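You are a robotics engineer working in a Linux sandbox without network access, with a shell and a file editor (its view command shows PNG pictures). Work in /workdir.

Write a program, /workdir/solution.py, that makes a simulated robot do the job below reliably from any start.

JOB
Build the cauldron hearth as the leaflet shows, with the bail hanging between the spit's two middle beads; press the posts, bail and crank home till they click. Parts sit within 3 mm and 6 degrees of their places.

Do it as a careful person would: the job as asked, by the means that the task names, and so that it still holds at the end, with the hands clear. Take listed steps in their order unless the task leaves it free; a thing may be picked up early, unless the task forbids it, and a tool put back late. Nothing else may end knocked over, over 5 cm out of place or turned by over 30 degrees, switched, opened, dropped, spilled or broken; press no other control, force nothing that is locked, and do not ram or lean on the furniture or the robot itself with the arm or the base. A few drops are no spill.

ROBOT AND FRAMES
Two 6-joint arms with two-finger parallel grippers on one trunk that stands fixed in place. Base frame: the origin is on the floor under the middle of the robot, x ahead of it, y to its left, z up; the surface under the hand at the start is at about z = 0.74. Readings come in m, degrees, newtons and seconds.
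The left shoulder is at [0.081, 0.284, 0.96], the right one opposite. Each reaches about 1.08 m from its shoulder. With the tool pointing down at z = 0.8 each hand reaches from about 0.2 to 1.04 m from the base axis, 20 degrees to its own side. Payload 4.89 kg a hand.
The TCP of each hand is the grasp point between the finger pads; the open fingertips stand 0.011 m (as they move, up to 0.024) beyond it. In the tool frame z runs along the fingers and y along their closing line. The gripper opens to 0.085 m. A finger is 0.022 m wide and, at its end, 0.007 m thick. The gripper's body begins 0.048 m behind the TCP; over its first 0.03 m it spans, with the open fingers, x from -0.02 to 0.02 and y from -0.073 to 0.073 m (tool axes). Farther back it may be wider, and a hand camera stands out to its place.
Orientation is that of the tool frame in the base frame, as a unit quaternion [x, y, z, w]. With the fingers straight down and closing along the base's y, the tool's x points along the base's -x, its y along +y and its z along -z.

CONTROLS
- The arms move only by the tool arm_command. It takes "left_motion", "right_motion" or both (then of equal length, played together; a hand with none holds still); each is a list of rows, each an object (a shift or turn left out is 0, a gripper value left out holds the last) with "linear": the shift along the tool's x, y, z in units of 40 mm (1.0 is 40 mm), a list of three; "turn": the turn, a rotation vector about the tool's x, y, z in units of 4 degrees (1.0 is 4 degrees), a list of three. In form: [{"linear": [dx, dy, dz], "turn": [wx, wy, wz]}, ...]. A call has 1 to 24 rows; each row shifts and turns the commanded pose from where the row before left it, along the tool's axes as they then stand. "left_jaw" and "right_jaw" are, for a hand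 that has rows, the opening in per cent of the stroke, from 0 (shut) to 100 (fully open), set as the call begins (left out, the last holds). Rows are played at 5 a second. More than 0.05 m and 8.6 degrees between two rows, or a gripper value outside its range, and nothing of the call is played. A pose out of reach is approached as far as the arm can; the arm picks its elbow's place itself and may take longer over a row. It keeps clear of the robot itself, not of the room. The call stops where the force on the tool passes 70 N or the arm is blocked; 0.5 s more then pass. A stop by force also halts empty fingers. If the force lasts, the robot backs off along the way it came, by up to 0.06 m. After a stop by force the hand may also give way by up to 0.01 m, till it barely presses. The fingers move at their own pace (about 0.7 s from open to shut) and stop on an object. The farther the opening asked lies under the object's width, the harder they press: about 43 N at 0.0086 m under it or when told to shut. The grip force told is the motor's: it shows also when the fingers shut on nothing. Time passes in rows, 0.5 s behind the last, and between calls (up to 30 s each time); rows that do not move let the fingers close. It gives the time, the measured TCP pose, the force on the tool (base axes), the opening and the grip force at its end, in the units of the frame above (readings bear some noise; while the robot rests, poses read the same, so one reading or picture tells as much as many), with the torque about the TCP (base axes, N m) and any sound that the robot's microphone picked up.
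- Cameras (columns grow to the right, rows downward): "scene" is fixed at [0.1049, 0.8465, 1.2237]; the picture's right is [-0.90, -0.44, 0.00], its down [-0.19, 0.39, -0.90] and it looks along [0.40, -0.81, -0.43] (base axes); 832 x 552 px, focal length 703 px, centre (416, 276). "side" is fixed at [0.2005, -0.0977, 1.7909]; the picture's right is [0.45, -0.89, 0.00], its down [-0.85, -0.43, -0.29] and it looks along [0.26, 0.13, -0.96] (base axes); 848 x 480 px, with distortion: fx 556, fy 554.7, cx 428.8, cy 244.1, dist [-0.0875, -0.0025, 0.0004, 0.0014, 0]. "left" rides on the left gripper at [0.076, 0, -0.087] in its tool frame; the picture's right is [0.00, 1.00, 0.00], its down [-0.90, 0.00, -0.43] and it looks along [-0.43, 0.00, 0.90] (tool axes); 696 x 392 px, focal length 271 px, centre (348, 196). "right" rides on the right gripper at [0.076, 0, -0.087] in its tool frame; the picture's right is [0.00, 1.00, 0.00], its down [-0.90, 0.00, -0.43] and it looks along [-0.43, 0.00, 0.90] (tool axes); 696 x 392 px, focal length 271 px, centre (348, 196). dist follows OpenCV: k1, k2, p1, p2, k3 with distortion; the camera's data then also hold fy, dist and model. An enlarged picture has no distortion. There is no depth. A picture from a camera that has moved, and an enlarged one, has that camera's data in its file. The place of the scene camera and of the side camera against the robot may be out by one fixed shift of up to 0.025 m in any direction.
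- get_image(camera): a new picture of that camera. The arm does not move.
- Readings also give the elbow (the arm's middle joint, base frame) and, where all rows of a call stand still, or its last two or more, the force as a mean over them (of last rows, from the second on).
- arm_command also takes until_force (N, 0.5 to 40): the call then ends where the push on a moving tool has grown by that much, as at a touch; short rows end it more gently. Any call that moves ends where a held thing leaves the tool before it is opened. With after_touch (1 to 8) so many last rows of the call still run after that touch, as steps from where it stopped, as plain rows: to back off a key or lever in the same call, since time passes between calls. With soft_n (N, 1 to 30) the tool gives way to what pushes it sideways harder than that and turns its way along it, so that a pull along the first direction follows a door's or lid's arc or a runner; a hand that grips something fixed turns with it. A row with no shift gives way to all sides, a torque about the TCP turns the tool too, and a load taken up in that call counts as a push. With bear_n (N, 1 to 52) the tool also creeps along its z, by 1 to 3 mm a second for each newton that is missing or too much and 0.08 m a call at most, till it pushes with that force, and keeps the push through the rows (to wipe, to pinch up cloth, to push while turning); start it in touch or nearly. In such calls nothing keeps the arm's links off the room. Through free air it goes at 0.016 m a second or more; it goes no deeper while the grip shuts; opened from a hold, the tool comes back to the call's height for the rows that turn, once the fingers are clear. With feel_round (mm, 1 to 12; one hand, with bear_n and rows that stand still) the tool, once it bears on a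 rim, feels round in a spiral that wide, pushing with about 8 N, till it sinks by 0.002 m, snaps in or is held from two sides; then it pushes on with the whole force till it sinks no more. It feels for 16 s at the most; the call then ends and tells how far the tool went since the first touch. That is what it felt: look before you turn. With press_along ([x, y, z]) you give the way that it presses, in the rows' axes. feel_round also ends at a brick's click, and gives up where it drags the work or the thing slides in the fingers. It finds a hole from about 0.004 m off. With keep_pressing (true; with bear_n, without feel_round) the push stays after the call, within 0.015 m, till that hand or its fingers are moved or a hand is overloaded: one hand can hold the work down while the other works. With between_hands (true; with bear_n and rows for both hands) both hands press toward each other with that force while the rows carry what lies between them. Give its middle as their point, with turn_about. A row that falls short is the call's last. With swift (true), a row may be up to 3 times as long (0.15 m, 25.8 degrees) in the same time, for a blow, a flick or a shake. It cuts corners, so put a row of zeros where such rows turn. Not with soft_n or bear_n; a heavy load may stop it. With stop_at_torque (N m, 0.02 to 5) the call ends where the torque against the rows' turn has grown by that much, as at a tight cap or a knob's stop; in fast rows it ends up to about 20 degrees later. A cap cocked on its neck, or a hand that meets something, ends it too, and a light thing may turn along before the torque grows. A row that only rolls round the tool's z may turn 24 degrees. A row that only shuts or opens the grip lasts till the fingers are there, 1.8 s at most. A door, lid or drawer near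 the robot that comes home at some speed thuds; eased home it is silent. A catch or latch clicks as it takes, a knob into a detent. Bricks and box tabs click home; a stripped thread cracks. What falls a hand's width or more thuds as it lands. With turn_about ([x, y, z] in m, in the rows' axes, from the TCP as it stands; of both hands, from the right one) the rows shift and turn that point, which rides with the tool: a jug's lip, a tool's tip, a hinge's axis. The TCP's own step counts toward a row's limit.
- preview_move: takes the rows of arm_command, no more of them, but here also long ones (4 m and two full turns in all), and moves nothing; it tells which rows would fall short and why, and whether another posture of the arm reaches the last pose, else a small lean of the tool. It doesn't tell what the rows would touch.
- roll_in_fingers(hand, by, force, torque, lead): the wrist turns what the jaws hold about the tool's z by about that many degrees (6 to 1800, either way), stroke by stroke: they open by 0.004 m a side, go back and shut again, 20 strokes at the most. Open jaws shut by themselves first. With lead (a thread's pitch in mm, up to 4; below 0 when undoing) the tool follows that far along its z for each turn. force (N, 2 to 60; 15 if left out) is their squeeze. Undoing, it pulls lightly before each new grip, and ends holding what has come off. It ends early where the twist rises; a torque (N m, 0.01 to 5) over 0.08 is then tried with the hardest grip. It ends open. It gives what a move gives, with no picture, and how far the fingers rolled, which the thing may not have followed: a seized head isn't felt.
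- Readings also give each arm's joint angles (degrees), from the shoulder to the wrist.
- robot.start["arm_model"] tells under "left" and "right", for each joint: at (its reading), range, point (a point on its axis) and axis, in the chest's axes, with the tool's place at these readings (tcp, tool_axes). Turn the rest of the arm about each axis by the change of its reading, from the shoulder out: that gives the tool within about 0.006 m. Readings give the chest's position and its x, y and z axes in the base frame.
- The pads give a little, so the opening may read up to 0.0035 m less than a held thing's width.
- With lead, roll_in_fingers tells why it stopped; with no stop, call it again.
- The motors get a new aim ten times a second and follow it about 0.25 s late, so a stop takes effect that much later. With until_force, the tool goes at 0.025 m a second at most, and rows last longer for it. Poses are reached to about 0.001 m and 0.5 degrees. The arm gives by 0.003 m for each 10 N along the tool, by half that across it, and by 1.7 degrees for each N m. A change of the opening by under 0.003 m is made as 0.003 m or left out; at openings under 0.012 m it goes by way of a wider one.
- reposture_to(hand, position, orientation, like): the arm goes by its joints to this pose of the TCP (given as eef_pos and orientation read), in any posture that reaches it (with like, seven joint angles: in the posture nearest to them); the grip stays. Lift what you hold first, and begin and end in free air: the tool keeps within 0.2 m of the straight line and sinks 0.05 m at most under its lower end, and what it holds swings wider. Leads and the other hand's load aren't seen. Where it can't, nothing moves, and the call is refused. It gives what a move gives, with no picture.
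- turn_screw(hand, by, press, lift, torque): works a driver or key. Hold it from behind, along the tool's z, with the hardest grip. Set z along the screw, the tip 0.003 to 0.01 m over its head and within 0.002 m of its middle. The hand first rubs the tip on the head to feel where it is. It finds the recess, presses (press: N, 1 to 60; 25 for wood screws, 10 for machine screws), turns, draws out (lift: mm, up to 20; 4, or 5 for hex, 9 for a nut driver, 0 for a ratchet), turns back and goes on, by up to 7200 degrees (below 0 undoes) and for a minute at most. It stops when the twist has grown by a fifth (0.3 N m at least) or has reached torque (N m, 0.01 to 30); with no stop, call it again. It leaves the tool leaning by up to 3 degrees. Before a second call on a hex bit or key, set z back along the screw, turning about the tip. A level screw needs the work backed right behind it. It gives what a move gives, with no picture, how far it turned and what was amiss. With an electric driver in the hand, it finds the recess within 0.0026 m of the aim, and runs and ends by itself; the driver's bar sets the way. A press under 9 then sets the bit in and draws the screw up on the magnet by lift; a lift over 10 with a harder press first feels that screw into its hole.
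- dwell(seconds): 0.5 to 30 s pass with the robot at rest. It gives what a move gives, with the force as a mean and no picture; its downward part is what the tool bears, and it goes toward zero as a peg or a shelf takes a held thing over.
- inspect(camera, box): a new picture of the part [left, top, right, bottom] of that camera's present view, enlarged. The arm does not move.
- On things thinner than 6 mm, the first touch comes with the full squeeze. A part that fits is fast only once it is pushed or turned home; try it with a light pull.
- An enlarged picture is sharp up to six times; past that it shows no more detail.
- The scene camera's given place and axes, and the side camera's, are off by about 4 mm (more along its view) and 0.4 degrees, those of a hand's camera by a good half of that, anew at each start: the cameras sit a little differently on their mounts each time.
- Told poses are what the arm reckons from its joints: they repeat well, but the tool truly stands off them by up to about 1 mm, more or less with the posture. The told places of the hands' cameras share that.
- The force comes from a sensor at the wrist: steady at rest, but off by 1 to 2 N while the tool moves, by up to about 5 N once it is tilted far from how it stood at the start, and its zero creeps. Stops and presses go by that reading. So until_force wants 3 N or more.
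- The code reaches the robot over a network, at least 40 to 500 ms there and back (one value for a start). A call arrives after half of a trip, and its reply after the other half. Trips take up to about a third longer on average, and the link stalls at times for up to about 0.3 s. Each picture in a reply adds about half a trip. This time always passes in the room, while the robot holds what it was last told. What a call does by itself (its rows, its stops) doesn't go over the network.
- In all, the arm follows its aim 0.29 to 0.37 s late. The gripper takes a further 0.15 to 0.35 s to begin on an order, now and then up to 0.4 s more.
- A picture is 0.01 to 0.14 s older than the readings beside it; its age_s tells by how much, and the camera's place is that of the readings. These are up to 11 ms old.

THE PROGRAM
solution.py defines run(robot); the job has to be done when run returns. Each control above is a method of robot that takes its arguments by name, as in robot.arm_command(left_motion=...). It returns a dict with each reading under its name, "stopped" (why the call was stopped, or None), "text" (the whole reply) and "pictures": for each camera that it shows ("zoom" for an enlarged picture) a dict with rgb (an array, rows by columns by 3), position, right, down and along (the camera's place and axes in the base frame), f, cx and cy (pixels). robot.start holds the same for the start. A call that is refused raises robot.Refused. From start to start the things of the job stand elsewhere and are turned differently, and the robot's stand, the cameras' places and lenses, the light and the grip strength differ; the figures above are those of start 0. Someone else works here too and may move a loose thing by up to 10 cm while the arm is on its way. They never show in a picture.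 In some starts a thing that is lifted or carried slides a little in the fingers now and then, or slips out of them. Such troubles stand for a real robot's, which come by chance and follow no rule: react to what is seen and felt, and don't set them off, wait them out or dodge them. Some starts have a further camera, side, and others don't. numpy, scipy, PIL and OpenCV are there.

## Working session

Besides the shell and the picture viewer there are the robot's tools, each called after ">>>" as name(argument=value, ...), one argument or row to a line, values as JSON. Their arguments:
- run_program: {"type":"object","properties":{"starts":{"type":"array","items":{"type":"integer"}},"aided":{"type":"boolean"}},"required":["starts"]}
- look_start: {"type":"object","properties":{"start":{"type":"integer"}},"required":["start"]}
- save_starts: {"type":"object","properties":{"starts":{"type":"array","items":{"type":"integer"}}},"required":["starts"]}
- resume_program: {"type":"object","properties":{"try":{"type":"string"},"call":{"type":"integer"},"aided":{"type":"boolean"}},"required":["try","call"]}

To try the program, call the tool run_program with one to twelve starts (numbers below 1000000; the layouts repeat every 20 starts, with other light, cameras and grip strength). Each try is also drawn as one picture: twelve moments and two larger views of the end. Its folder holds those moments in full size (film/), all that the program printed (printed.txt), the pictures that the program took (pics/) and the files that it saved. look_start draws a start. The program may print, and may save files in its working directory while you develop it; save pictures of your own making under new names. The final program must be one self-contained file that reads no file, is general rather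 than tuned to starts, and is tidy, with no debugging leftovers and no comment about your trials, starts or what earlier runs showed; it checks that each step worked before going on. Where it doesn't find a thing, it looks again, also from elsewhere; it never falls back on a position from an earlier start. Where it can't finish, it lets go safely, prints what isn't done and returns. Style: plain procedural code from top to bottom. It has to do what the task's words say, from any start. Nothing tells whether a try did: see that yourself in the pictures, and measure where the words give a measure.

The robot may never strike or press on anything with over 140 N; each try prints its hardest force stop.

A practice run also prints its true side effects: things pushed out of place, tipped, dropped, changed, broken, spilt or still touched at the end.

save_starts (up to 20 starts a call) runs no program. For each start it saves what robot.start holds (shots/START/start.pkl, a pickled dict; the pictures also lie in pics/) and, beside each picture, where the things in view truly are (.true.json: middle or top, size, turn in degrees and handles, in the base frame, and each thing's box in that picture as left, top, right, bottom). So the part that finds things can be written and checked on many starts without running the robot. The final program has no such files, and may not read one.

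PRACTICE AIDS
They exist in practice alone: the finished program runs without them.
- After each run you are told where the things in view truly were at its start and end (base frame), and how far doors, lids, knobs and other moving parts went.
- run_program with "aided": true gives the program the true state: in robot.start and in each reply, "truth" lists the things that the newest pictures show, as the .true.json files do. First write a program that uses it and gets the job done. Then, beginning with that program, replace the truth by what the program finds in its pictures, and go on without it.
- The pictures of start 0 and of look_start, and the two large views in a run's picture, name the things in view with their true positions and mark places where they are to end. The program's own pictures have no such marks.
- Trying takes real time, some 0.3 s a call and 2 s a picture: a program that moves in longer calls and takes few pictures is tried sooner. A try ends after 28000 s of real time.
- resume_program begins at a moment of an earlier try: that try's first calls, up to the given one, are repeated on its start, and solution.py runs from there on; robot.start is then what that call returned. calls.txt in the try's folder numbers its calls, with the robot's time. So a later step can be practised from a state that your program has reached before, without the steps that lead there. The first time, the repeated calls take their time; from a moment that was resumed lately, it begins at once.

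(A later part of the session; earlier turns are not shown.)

View /tmp/a.png

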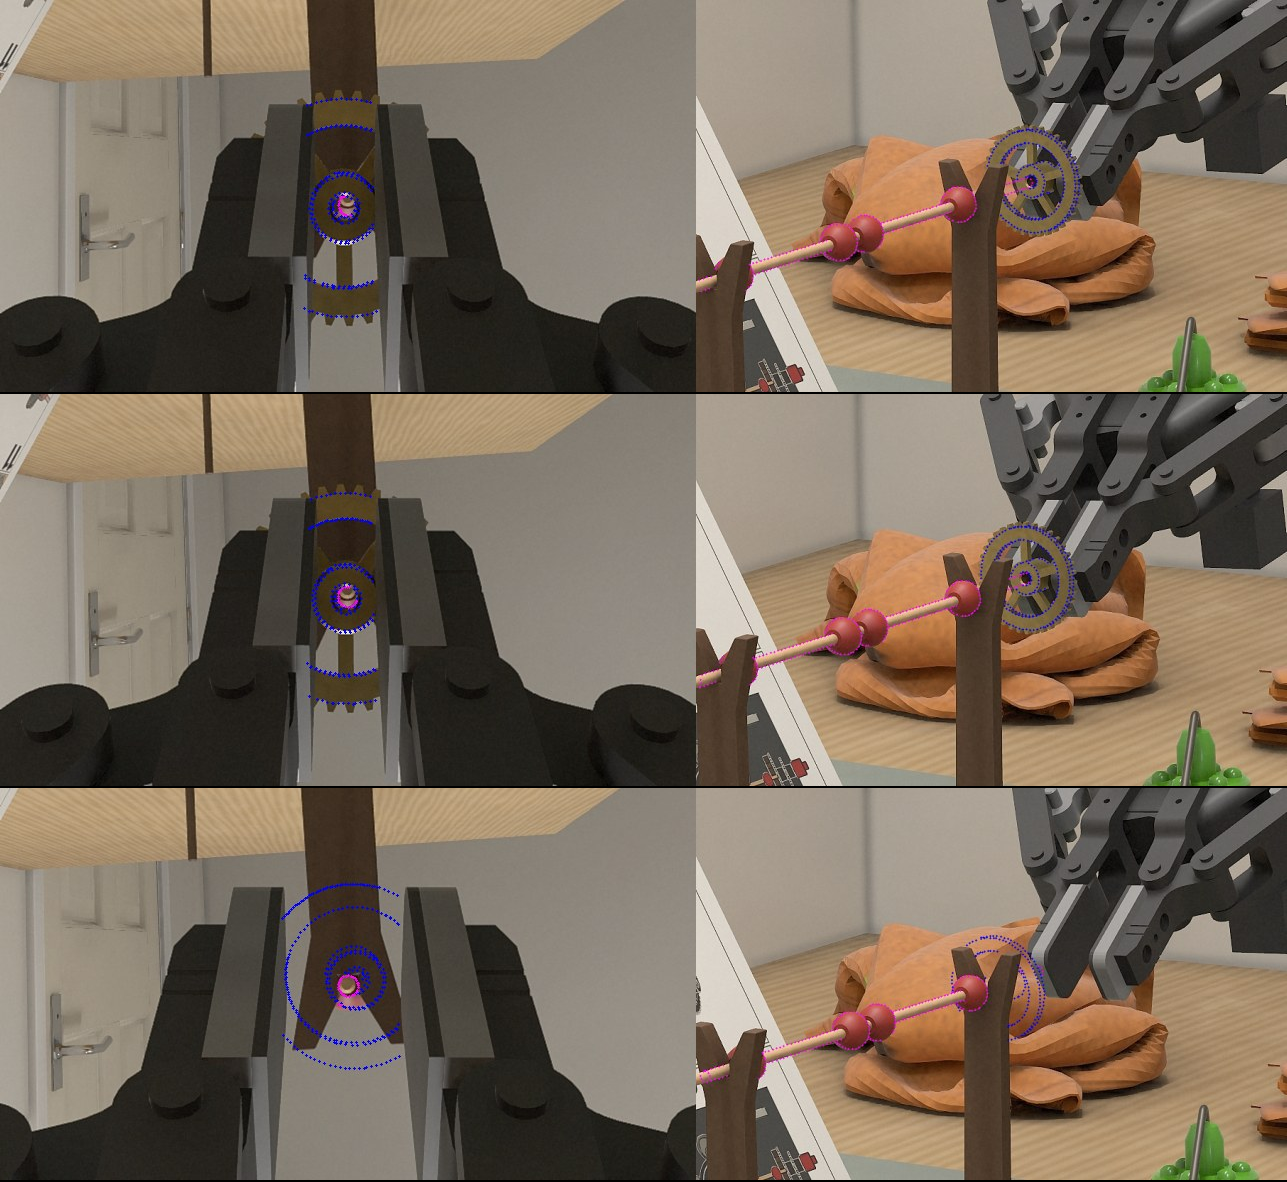

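```bash
cd /workdir && ls && ls dev dev/src && wc -l dev/src/*.py && cat dev/src/10_geom.py dev/src/20_shapes.py
```

```text
dev
pics
runs
shots
solution.py
start0
dev:
devlog.py
e1.py
e2.py
e3.py
e4.py
e5.py
e6.py
kin.py
lib0.py
mk
mont.py
src
st.py
t.py
t0.py
t1.py
t2.py
t3.py
t4.py
t5.py
t6.py
util.py

dev/src:
10_geom.py
20_shapes.py
30_parts.py
40_fit.py
45_find.py
50_arm.py
60_plan.py
70_survey.py
80_steps.py
   71 dev/src/10_geom.py
  114 dev/src/20_shapes.py
   95 dev/src/30_parts.py
  184 dev/src/40_fit.py
  230 dev/src/45_find.py
  185 dev/src/50_arm.py
  217 dev/src/60_plan.py
  125 dev/src/70_survey.py
  270 dev/src/80_steps.py
 1491 total
import cv2
import numpy as np
from scipy.spatial import cKDTree
from scipy.spatial.transform import Rotation

MM = 0.001
X, Y, Z = np.eye(3)


# ---------------------------------------------------------------- poses (4 x 4 matrices)

def shift(*v):
    T = np.eye(4)
    T[:3, 3] = np.ravel(v)
    return T


def turn(axis, degrees):
    T = np.eye(4)
    T[:3, :3] = Rotation.from_rotvec(unit(axis) * np.radians(degrees)).as_matrix()
    return T


def unit(v):
    v = np.asarray(v, float)
    return v / np.maximum(np.linalg.norm(v, axis=-1, keepdims=True), 1e-12)


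def length(v):
    return float(np.linalg.norm(v))


def inv(T):
    return np.linalg.inv(T)


def apply(T, points):
    return np.asarray(points, float) @ T[:3, :3].T + T[:3, 3]


def frame(origin, z, x):
    """The pose at origin with this z axis and its x axis as near to x as can be."""
    z = unit(z)
    y = unit(np.cross(z, x))
    T = shift(origin)
    T[:3, :3] = np.column_stack([np.cross(y, z), y, z])
    return T


def nudged(T, twist):
    """T shifted by twist[:3] and turned about its own origin by twist[3:], both in base axes."""
    out = shift(T[:3, 3] + twist[:3])
    out[:3, :3] = Rotation.from_rotvec(twist[3:]).as_matrix() @ T[:3, :3]
    return out


def twist_between(A, B):
    return np.r_[B[:3, 3] - A[:3, 3], Rotation.from_matrix(B[:3, :3] @ A[:3, :3].T).as_rotvec()]


def angle(a, b):
    return float(np.degrees(np.arccos(np.clip(unit(a) @ unit(b), -1, 1))))


def heading(v):
    return float(np.degrees(np.arctan2(v[1], v[0])))


def bearing(degrees):
    return np.array([np.cos(np.radians(degrees)), np.sin(np.radians(degrees)), 0.0])


# ---------------------------------------------------------------- triangle meshes (sizes in mm)

def solid(points, faces):
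    points, faces = np.asarray(points, float) * MM, np.asarray(faces)
    if np.linalg.det(points[faces]).sum() < 0:
        faces = faces[:, ::-1]
    return points, faces


def band(rings, sides):
    """The faces that join so many rings of so many points each."""
    i, j = np.meshgrid(np.arange(rings - 1) * sides, np.arange(sides))
    a, b = (i + j).ravel(), (i + (j + 1) % sides).ravel()
    return np.r_[np.c_[a, b, b + sides], np.c_[a, b + sides, a + sides]]


def lathe(profile, sides=32):
    """A solid turned about z from (radius, height) pairs: a ring if they make a loop, else closed at both ends."""
    if profile[0] != profile[-1]:
        profile = [(0.01, profile[0][1])] + list(profile) + [(0.01, profile[-1][1])]
    a = np.arange(sides) * 2 * np.pi / sides
    points = np.concatenate([np.c_[r * np.cos(a), r * np.sin(a), np.full(sides, z)] for r, z in profile])
    return solid(points, band(len(profile), sides))


def ball(radius):
    a = np.radians(np.arange(-75, 90, 25))
    return lathe(list(zip(radius * np.cos(a), radius * np.sin(a))), 16)


def plate(outline, low, high):
    """An anticlockwise outline in x and y, drawn out along z."""
    outline, n = np.array(outline, float), len(outline)
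    left, cap = list(range(n)), []
    while len(left) > 2:
        ear = left[:3]
        a, b, c = outline[ear]
        others = outline[left[3:]]
        covered = (side_of(a, b, others) > 0) & (side_of(b, c, others) > 0) & (side_of(c, a, others) >= 0)
        if side_of(a, b, c) > 0 and not covered.any():
            cap.append(ear)
            left.pop(1)
        left = left[1:] + left[:1]
    points = np.r_[np.c_[outline, np.full(n, low)], np.c_[outline, np.full(n, high)]]
    return solid(points, np.r_[band(2, n), np.array(cap)[:, ::-1], np.array(cap) + n])


def side_of(a, b, p):
    return (b[..., 0] - a[..., 0]) * (p[..., 1] - a[..., 1]) - (b[..., 1] - a[..., 1]) * (p[..., 0] - a[..., 0])


def mirrored(half):
    return list(half) + [(-x, y) for x, y in half[::-1] if x > 0]


def block(x, y, z):
    return plate([(x[0], y[0]), (x[1], y[0]), (x[1], y[1]), (x[0], y[1])], *z)


def placed(piece, T):
    return apply(T, piece[0]), piece[1]


def at(x, y, z=0.0):
    return shift(x * MM, y * MM, z * MM)


def rod(a, b, radius):
    along = np.subtract(b, a)
    piece = lathe([(radius, 0), (radius, length(along))], 16)
    return placed(piece, frame(np.multiply(a, MM), along, [0.1, 1, 0]))


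def ring(radius, z, x=0.0, y=0.0):
    return [(x + radius * np.cos(a), y + radius * np.sin(a), z) for a in np.arange(32) * np.pi / 16]


def oblong(x, y, half_x, half_y, z=0.0):
    return [(x + i * half_x, y + j * half_y, z) for i, j in ((-1, -1), (1, -1), (1, 1), (-1, 1))]


def shape(pieces, drawn=(), crease=50, rough=(0, 0)):
    """Joins pieces into one mesh with its edges. drawn: closed lines that show on its faces.

    rough: by how much the real surface strays from it, and from what radius on.
    """
    starts = np.cumsum([0] + [len(points) for points, _ in pieces])
    points = np.concatenate([points for points, _ in pieces])
    faces = np.concatenate([faces + start for (_, faces), start in zip(pieces, starts)])
    corners = points[faces]
    normals = unit(np.cross(corners[:, 1] - corners[:, 0], corners[:, 2] - corners[:, 0]))
    sides = np.sort(faces[:, [0, 1, 1, 2, 2, 0]].reshape(-1, 2), axis=1)
    order = np.lexsort(sides.T)
    twin = (sides[order[:-1]] == sides[order[1:]]).all(1)
    first, second = order[:-1][twin], order[1:][twin]
    bend = (normals[first // 3] * normals[second // 3]).sum(1)
    first, second, bend = first[bend < 0.99999], second[bend < 0.99999], bend[bend < 0.99999]
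    lines = [np.stack([loop, np.roll(loop, 1, axis=0)], 1) * MM for loop in map(np.array, drawn)]
    return dict(points=points, faces=faces, normals=normals, edges=points[sides[first]],
                beside=np.c_[first // 3, second // 3], sharp=bend < np.cos(np.radians(crease)),
                lines=np.concatenate(lines + [np.zeros((0, 2, 3))]), rough=np.multiply(rough, MM))


def cloud(pieces, gap=2.5):
    """Points about gap mm apart on the faces and edges of these pieces."""
    form, chance, gap = shape(pieces), np.random.default_rng(0), gap * MM
    corners = form['points'][form['faces']]
    areas = np.linalg.norm(np.cross(corners[:, 1] - corners[:, 0], corners[:, 2] - corners[:, 0]), axis=1) / 2
    picked = chance.choice(len(areas), int(6 * areas.sum() / gap ** 2), p=areas / areas.sum())
    points = [np.linspace(a, b, int(length(b - a) / gap) + 2) for a, b in form['edges'][form['sharp']]]
    points.append((corners[picked] * chance.dirichlet(np.ones(3), len(picked))[..., None]).sum(1))
    points = np.concatenate(points)
    return points[np.unique(np.round(points / gap), axis=0, return_index=True)[1]]
```

```bash
cd /workdir && cat dev/src/30_parts.py dev/src/40_fit.py
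```

```text
# ---------------------------------------------------------------- the kit (sizes in mm)

ON_EDGE = turn(X, 90)
PEGS = dict(stone=[36 * bearing(72 * k)[:2] for k in range(5)], broom=[(46, 76)], pumpkin=[(-46, 76), (-46, -76)])


def kind(pieces, colour=None, core=(0,), drawn=(), crease=50, symmetry=0, rests=((Z, 0),), holder=(), gap=2.5, rough=(0, 0)):
    """A kind of thing. core: the pieces that have its colour. symmetry: how many turns about z look alike, 0 if all.

    rests: for each way that it can lie, which of its directions is up and how many mm it is held off the ground.
    holder: what it stands in, when it lies the first way.
    """
    inner = []
    for k in core:
        points = cloud([pieces[k]], gap)
        for corners, _ in holder:
            points = points[((points < corners.min(0) - MM) | (points > corners.max(0) + MM)).any(1)]
        for point in points[np.random.default_rng(1).choice(len(points), 48 // len(core))]:
            inner.append(points[np.linalg.norm(points - point, axis=1) < 8 * MM].mean(0))
    points = cloud(pieces, gap)
    middle = (points.min(0) + points.max(0)) / 2
    return dict(form=shape(pieces, drawn, crease, rough), colour=colour, core=np.array(inner), cloud=points, middle=middle,
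                centre=points.mean(0),
                radius=np.linalg.norm(points - middle, axis=1).max(), symmetry=symmetry, rests=rests,
                holder=holder and dict(kind(holder), whole=shape(pieces + holder, drawn, crease)))


def cut_out(half, thickness):
    return placed(plate(mirrored(half), -thickness / 2, thickness / 2), ON_EDGE)


def gear(inner, outer, colour, lean):
    rim = lathe([(inner + 1, 0), (outer, 0), (outer, 2.4), (inner, 2.4), (inner, 0), (inner + 1, 0)])
    hub = lathe([(3, 0), (5.4, 0), (5.4, 9.6), (5, 10), (2.4, 10), (1.9, 9.5), (1.9, 0.5), (2.4, 0), (3, 0)], 24)
    teeth = [(outer + 1) * bearing(a) for a in range(0, 360, 8)]
    entry = kind([rim, hub], colour, (0, 0, 1), crease=35, rough=(1, outer - 0.5),
                 rests=((Z, 0), (turn(Y, lean)[:3, :3] @ -Z, 0)))
    entry['cloud'] = np.r_[entry['cloud'], np.multiply(teeth, MM), (teeth + 2.4 * Z) * MM]
    return entry


def catalogue():
    peg = lathe([(2.95, 0), (2.95, 6.4), (2.35, 7)], 12)
    bead = [(5.8 * np.cos(a), 5.5 * np.sin(a)) for a in np.radians(np.arange(-67.5, 90, 22.5))]
    dome = [(14 * np.cos(a), 26.2 + 14 * np.sin(a)) for a in np.radians(np.arange(0, 90, 15))]
    lug = lathe([(4.4, 27.6), (4.4, 38.3), (2.2, 38.3), (2.2, 29)], 16)
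    flat = ((Z, 0), (Y, 0))
    return {
        'mat': kind([block((-259, 259), (-359, 359), (-6, 0))], 'mat', symmetry=2, gap=40),
        'leaflet': kind([placed(block((0, 3), (-210, 210), (8, 305)), turn(Y, 30)), block((0, 197), (-210, 210), (0, 2)),
                         placed(plate([(8, 2), (190, 2), (125, 200)], -150, 150), ON_EDGE)], 'white', symmetry=1, gap=10),
        'base': kind([block((-66, 66), (-100, 100), (-16, 0))] + [placed(peg, at(*p)) for p in sum(PEGS.values(), [])],
                     'slate', symmetry=1, gap=3.5,
                     drawn=[ring(18.4, 0), oblong(0, 72, 12.15, 3.15), oblong(0, -72, 12.15, 3.15),
                            oblong(48, -72, 3.15, 9.15)]),
        'light': kind([lathe([(16.8, 0), (18, 1.2), (18, 13.8), (16.8, 15)]),
                       lathe([(2.4, 15), (4, 19), (3.6, 24), (0.2, 33)], 12)], 'ember', crease=35,
                      rests=((Z, 0), (X, 0), (X - Z, 0))),
        'stone': kind([lathe([(9.7, 0), (10.7, 4.3), (10.6, 10), (8.7, 13.3), (5, 15)], 24)], 'grey', crease=60, rough=(0.7, 4.5),
                      rests=((Z, 0), (X, 0), (-Z, 0))),
        'pumpkin': kind([lathe([(10, 0), (12.5, 3.7), (13.8, 9.4), (12.5, 15.4), (8.5, 19.3), (3, 20)], 24),
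                         lathe([(2.2, 19), (2.2, 25)], 10)], 'orange', crease=60, rough=(0.5, 4.5),
                        rests=((Z, 0), (X, 0), (0.7 * X - Z, 0))),
        'broom': kind([lathe([(10.7, 0), (9.8, 13.8), (6.8, 27.2), (4.5, 33.4)], 24),
                       lathe([(2.33, 33.4), (2.33, 92)], 12)], 'straw', crease=60, rests=((Z, 0), (X + 0.09 * Z, 0))),
        'headstone': kind([cut_out([(9, -9.5), (9, 0), (14, 0)] + dome + [(0, 40.2)], 6)], 'white', symmetry=2,
                          rests=flat, holder=[block((-15.3, 15.3), (-9.3, 9.3), (-9.5, 0))]),
        'post': kind([cut_out([(11, -9.5), (12, -8.5), (12, 0), (18, 0), (18, 5), (8, 22), (7, 120), (12, 144), (7.5, 144),
                               (1.85, 134), (1.85, 131.3), (0.8, 130)], 6)], 'brown', symmetry=2, rests=flat,
                     holder=[block((-24.3, 24.3), (-9.3, 9.3), (-9.5, 14.5))]),
        'cauldron': kind([lathe([(12, 5), (20.5, 8.7), (27.4, 18.2), (28.95, 26.2), (27, 34.8), (23.4, 42.5), (25.4, 44.5),
                                 (25.4, 46.3), (25, 47), (20.3, 47), (20.3, 10)])]
                         + [placed(lug, at(x, 0)) for x in (-32, 32)]
                         + [placed(lathe([(2, 0), (3, 8)], 10), turn(Z, a) @ at(15.7, 0)) for a in (45, 135, 225, 315)],
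                         'black', (0, 0, 1, 2), crease=40, symmetry=2),
        'plug': kind([lathe([(18, 0), (19.45, 1.5), (19.45, 29.6), (18, 31.1), (7.05, 31.2), (7.05, 42), (5, 48.2)])],
                     'green', crease=35, rests=((Z, 0), (X, 0))),
        'bail': kind([rod((x, 0, 25.5), (0, 0, 62.3), 1.4) for x in (-32, 32)]
                     + [rod((x, 0, 0), (x, 0, 25.5), 1.4) for x in (-32, 32)], 'wire', (0, 1), symmetry=2, rests=flat,
                     holder=[block((x - 7, x + 7), (-7, 7), (0, 14)) for x in (-32, 32)], gap=1.5),
        'spit': kind([placed(lathe(bead, 20), at(0, 0, z)) for z in (-63.3, -7.4, 7.4, 63.3)]
                     + [lathe([(1.65, -84), (1.65, 108)], 16)], 'red', (0, 1, 2, 3), rests=((X, 9.7), (X, 0)),
                     holder=[block((-15.5, 4), (-10, 10), (z - 4, z + 4)) for z in (-35, 35)]),
        'big gear': gear(13.1, 17.5, 'brass', 30),
        'little gear': gear(8.7, 11.5, 'steel', 47),
        'crank': kind([lathe([(7, 0), (7, 13), (6, 14)]), block((5, 22.7), (-3.25, 3.25), (0.5, 5)),
                       placed(lathe([(3.2, 0.3), (3.2, 18.3), (2.5, 19)], 20), at(20.8, 0))], 'red', (0, 0, 1, 2),
                      crease=35, symmetry=1, gap=1.5,
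                      rests=((Y - 0.186 * X, 0), (-Y - 0.186 * X, 0), (Z, 0), (0.2 * X - Z, 0))),
    }


KINDS = catalogue()

# ---------------------------------------------------------------- fitting shapes to pictures

def as_view(picture, camera):
    told = shift(picture['position'])
    axes = np.column_stack([picture['right'], picture['down'], picture['along']])
    told[:3, :3] = Rotation.from_matrix(axes).as_matrix()
    lab = cv2.cvtColor(picture['rgb'].astype(np.float32) / 255, cv2.COLOR_RGB2Lab)
    return dict(pose=told @ camera['correction'], told=told, camera=camera, f=picture['f'], rgb=picture['rgb'],
                centre=np.array([picture['cx'], picture['cy']]) - 0.5,
                lab=cv2.GaussianBlur(lab, (0, 0), 0.8) * np.float32([1, 1.5, 1.5]), screens=[])


def project(view, points):
    """Pixels and depths of points of the base frame."""
    c = apply(inv(view['pose']), points)
    return c[..., :2] / np.maximum(c[..., 2:], 1e-3) * view['f'] + view['centre'], c[..., 2]


def rays(view, pixels):
    flat = (np.asarray(pixels, float) - view['centre']) / view['f']
    return np.concatenate([flat, np.ones_like(flat[..., :1])], -1) @ view['pose'][:3, :3].T


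def on_level(view, pixels, z):
    d, eye = rays(view, pixels), view['pose'][:3, 3]
    return eye + d * (z - eye[2]) / d[..., 2:]


def in_picture(view, pixels, margin=3):
    size = np.array(view['rgb'].shape[1::-1])
    return ((pixels > margin) & (pixels < size - 1 - margin)).all(-1)


def sample(image, pixels):
    pixels = pixels.astype(np.float32)
    return cv2.remap(image, pixels[..., 0], pixels[..., 1], cv2.INTER_LINEAR, borderMode=cv2.BORDER_REPLICATE)


def facing(form, T, view):
    eye = apply(inv(T), view['pose'][:3, 3])
    return ((eye - form['points'][form['faces'][:, 0]]) * form['normals']).sum(1) > 0


def hidden(view, points, solids):
    """Which points lie behind one of the solids, given as (shape, pose)."""
    pixels, depth = project(view, points)
    out = np.zeros(len(points), bool)
    for form, T in solids:
        uv, z = project(view, apply(T, form['points']))
        faces = form['faces'][facing(form, T, view) & (z[form['faces']] > 0.01).all(1)]
        corners = uv[faces]
        low, high = corners.min(1), corners.max(1)
        i, j = np.nonzero((pixels[:, :1] >= low[:, 0]) & (pixels[:, :1] <= high[:, 0])
                          & (pixels[:, 1:] >= low[:, 1]) & (pixels[:, 1:] <= high[:, 1]))
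        a, b, c = corners[j].transpose(1, 0, 2)
        shares = np.c_[side_of(b, c, pixels[i]), side_of(c, a, pixels[i]), side_of(a, b, pixels[i])]
        shares /= np.minimum(shares.sum(1, keepdims=True), -1e-12)
        nearness = (shares / z[faces[j]]).sum(1)
        out[i[(shares > 0).all(1) & (nearness * (depth[i] - 0.4 * MM) > 1)]] = True
    return out


def outline(view, form, T, others=(), count=260):
    """Points on the visible edges of a shape: its frame's coordinates and each edge's normal in the picture."""
    front = facing(form, T, view)[form['beside']]
    shown = (front[:, 0] != front[:, 1]) | (form['sharp'] & front.any(1))
    edges = np.r_[form['edges'][shown], form['lines']]
    ends, depth = project(view, apply(T, edges))
    step = ends[:, 1] - ends[:, 0]
    span = np.linalg.norm(step, axis=1) * (depth > 0.02).all(1)
    total = np.cumsum(span)
    marks = np.arange(0.5, min(total[-1] / 2.5, 20 * count)) * max(2.5, total[-1] / (20 * count))
    k = np.minimum(np.searchsorted(total, marks), len(span) - 1)
    points = edges[k, 1] + (edges[k, 0] - edges[k, 1]) * ((total[k] - marks) / np.maximum(span[k], 1e-9))[:, None]
    keep = np.flatnonzero(in_picture(view, project(view, apply(T, points))[0]))
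    keep = keep[::len(keep) // (2 * count) + 1]
    keep = keep[~hidden(view, apply(T, points[keep]), [(form, T)] + list(others) + view['screens'])]
    return points[keep], unit(step[k[keep]] @ [[0, 1], [-1, 0]])


def edge_strength(view, pixels, normals, reach):
    """How sharply the colour changes along each normal, out to reach pixels on both sides."""
    gap = max(0.7, reach / 30)
    offsets = np.arange(-np.ceil(reach / gap) - 2, np.ceil(reach / gap) + 3) * gap
    lines = pixels[:, None] + normals[:, None] * offsets[:, None]
    along = (normals @ [[0, 1], [-1, 0]])[:, None]
    colour = sum(sample(view['lab'], lines + along * s) for s in (-3, -1.5, 0, 1.5, 3)) / 5
    sideways = (sample(view['lab'], lines + along * 1.5) - sample(view['lab'], lines - along * 1.5)) / 3
    across = np.linalg.norm(colour[:, 2:] - colour[:, :-2], axis=2) / (2 * gap)
    strength = across - 0.5 * np.linalg.norm(sideways[:, 1:-1], axis=2)
    return offsets[1:-1], np.maximum(strength, 0) * in_picture(view, lines[:, 1:-1], 1), across


def edges_near(view, pixels, normals, reach):
    """The four clearest edges along each normal: their offsets in pixels and their clearness from 0 to 1."""
    offsets, strength, across = edge_strength(view, pixels, normals, reach)
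    before, here, after = across[:, :-2], across[:, 1:-1], across[:, 2:]
    peaks = np.where((here > before) & (here >= after), strength[:, 1:-1], 0)
    exact = offsets[1:-1] + (offsets[1] - offsets[0]) * (after - before) / np.maximum(
        2 * (2 * here - before - after), 1e-6)
    best = np.argsort(-peaks, axis=1)[:, :4]
    peaks = np.take_along_axis(peaks, best, 1)
    return np.take_along_axis(exact, best, 1) * (peaks > 0), peaks ** 2 / (peaks ** 2 + 1.2 ** 2)


def body(form, T, slack_mm, slack_degrees, axes=None, only_in=None):
    """A shape to be fitted, with how far it may be off along and about the axes of a pose, or else the base frame's."""
    axes = shift(T[:3, 3]) if axes is None else axes
    slack = np.r_[np.ones(3) * slack_mm * MM, np.radians(np.ones(3) * slack_degrees)]
    carry = np.eye(6)
    carry[:3, 3:] = np.cross(np.eye(3), axes[:3, 3] - T[:3, 3]).T
    carry = np.kron(np.eye(2), axes[:3, :3].T) @ carry / slack[:, None]
    return dict(form=form, pose=T, guess=T, trust=carry.T @ carry, only_in=only_in)


def matches(view, item, others, reach):
    """Edges near a body's outline (offsets in m), and how a shift or turn of the body changes the offsets."""
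    local, normals = outline(view, item['form'], item['pose'], others)
    if len(local) < 8:
        return None
    points = apply(item['pose'], local)
    pixels, depth = project(view, points)
    pixel, (rough, beyond) = np.median(depth) / view['f'], item['form']['rough']
    offsets, clearness = edges_near(view, pixels, normals, max(3.0, reach / pixel, 2.5 * rough / pixel))
    push = np.c_[normals, -(normals * (pixels - view['centre'])).sum(1) / view['f']] @ view['pose'][:3, :3].T
    return dict(points=points, push=push, offsets=offsets * (depth / view['f'])[:, None], clearness=clearness,
                blur=np.maximum(pixel, rough * (np.hypot(local[:, :1], local[:, 1:2]) > beyond)))


def lever(match, origin):
    return np.c_[match['push'], np.cross(match['points'] - origin, match['push'])]


def fit(views, bodies, reach=3 * MM, cameras=()):
    """Moves the bodies till their outlines lie on the pictures' edges, and scores each by the share that does.

    cameras: (views, slack in mm, slack in degrees) for views whose common camera may be off too.
    """
    cameras = [(group, body(None, np.eye(4), mm, degrees)) for group, mm, degrees in cameras]
    unknowns = list(bodies) + [error for _, error in cameras]
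    size = 6 * len(unknowns)
    reaches = [reach * 0.6 ** k for k in range(12) if reach * 0.6 ** k > 0.5 * MM] + [0.5 * MM, 0.4 * MM]
    for reach in reaches:
        found = []
        for view in views:
            present = [b for b in bodies if b['only_in'] is None or b['only_in'] is view]
            for item in present:
                n = [b is item for b in bodies].index(True)
                match = matches(view, item, [(b['form'], b['pose']) for b in present if b is not item], reach)
                if match is None:
                    continue
                J = np.zeros((len(match['points']), size))
                J[:, 6 * n:6 * n + 6] = lever(match, item['pose'][:3, 3])
                for k, (group, _) in enumerate(cameras, len(bodies)):
                    if any(view is member for member in group):
                        J[:, 6 * k:6 * k + 6] = -lever(match, view['pose'][:3, 3]) @ np.kron(
                            np.eye(2), view['pose'][:3, :3])
                found.append((item, match, J))
        step = np.zeros(size)
        for width in reach * np.array([0.6, 0.5, 0.4, 0.35]):
            H, g = np.zeros((size, size)), np.zeros(size)
            for n, item in enumerate(unknowns):
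                H[6 * n:6 * n + 6, 6 * n:6 * n + 6] = item['trust']
                g[6 * n:6 * n + 6] = item['trust'] @ twist_between(item['pose'], item['guess'])
            for _, match, J in found:
                spread = np.maximum(width, 0.7 * match['blur'])
                odds = match['clearness'] * np.exp(-0.5 * ((match['offsets'] - (J @ step)[:, None]) / spread) ** 2)
                odds *= min(1.0, 60 / len(J)) / (odds.sum(1, keepdims=True) + 0.15) / spread ** 2
                H += J.T @ (J * odds.sum(1)[:, None])
                g += J.T @ (odds * match['offsets']).sum(1)
            step = np.linalg.solve(H, g)
        for n, item in enumerate(unknowns):
            item['pose'] = nudged(item['pose'], step[6 * n:6 * n + 6])
            item['doubt'] = np.sqrt(np.diag(np.linalg.inv(H))[6 * n:6 * n + 6])
        for k, (group, _) in enumerate(cameras, len(bodies)):
            for view in group:
                view['pose'] = view['pose'] @ nudged(np.eye(4), step[6 * k:6 * k + 6])
    for item in bodies:
        hits = [(m['clearness'] * (abs(m['offsets'] - (J @ step)[:, None]) < np.maximum(0.3 * MM, m['blur']))).max(1)
                for owner, m, J in found if owner is item]
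        item['scores'] = [float(h.mean()) for h in hits]
        item['score'] = float(np.concatenate(hits).mean()) if hits else 0.0
```

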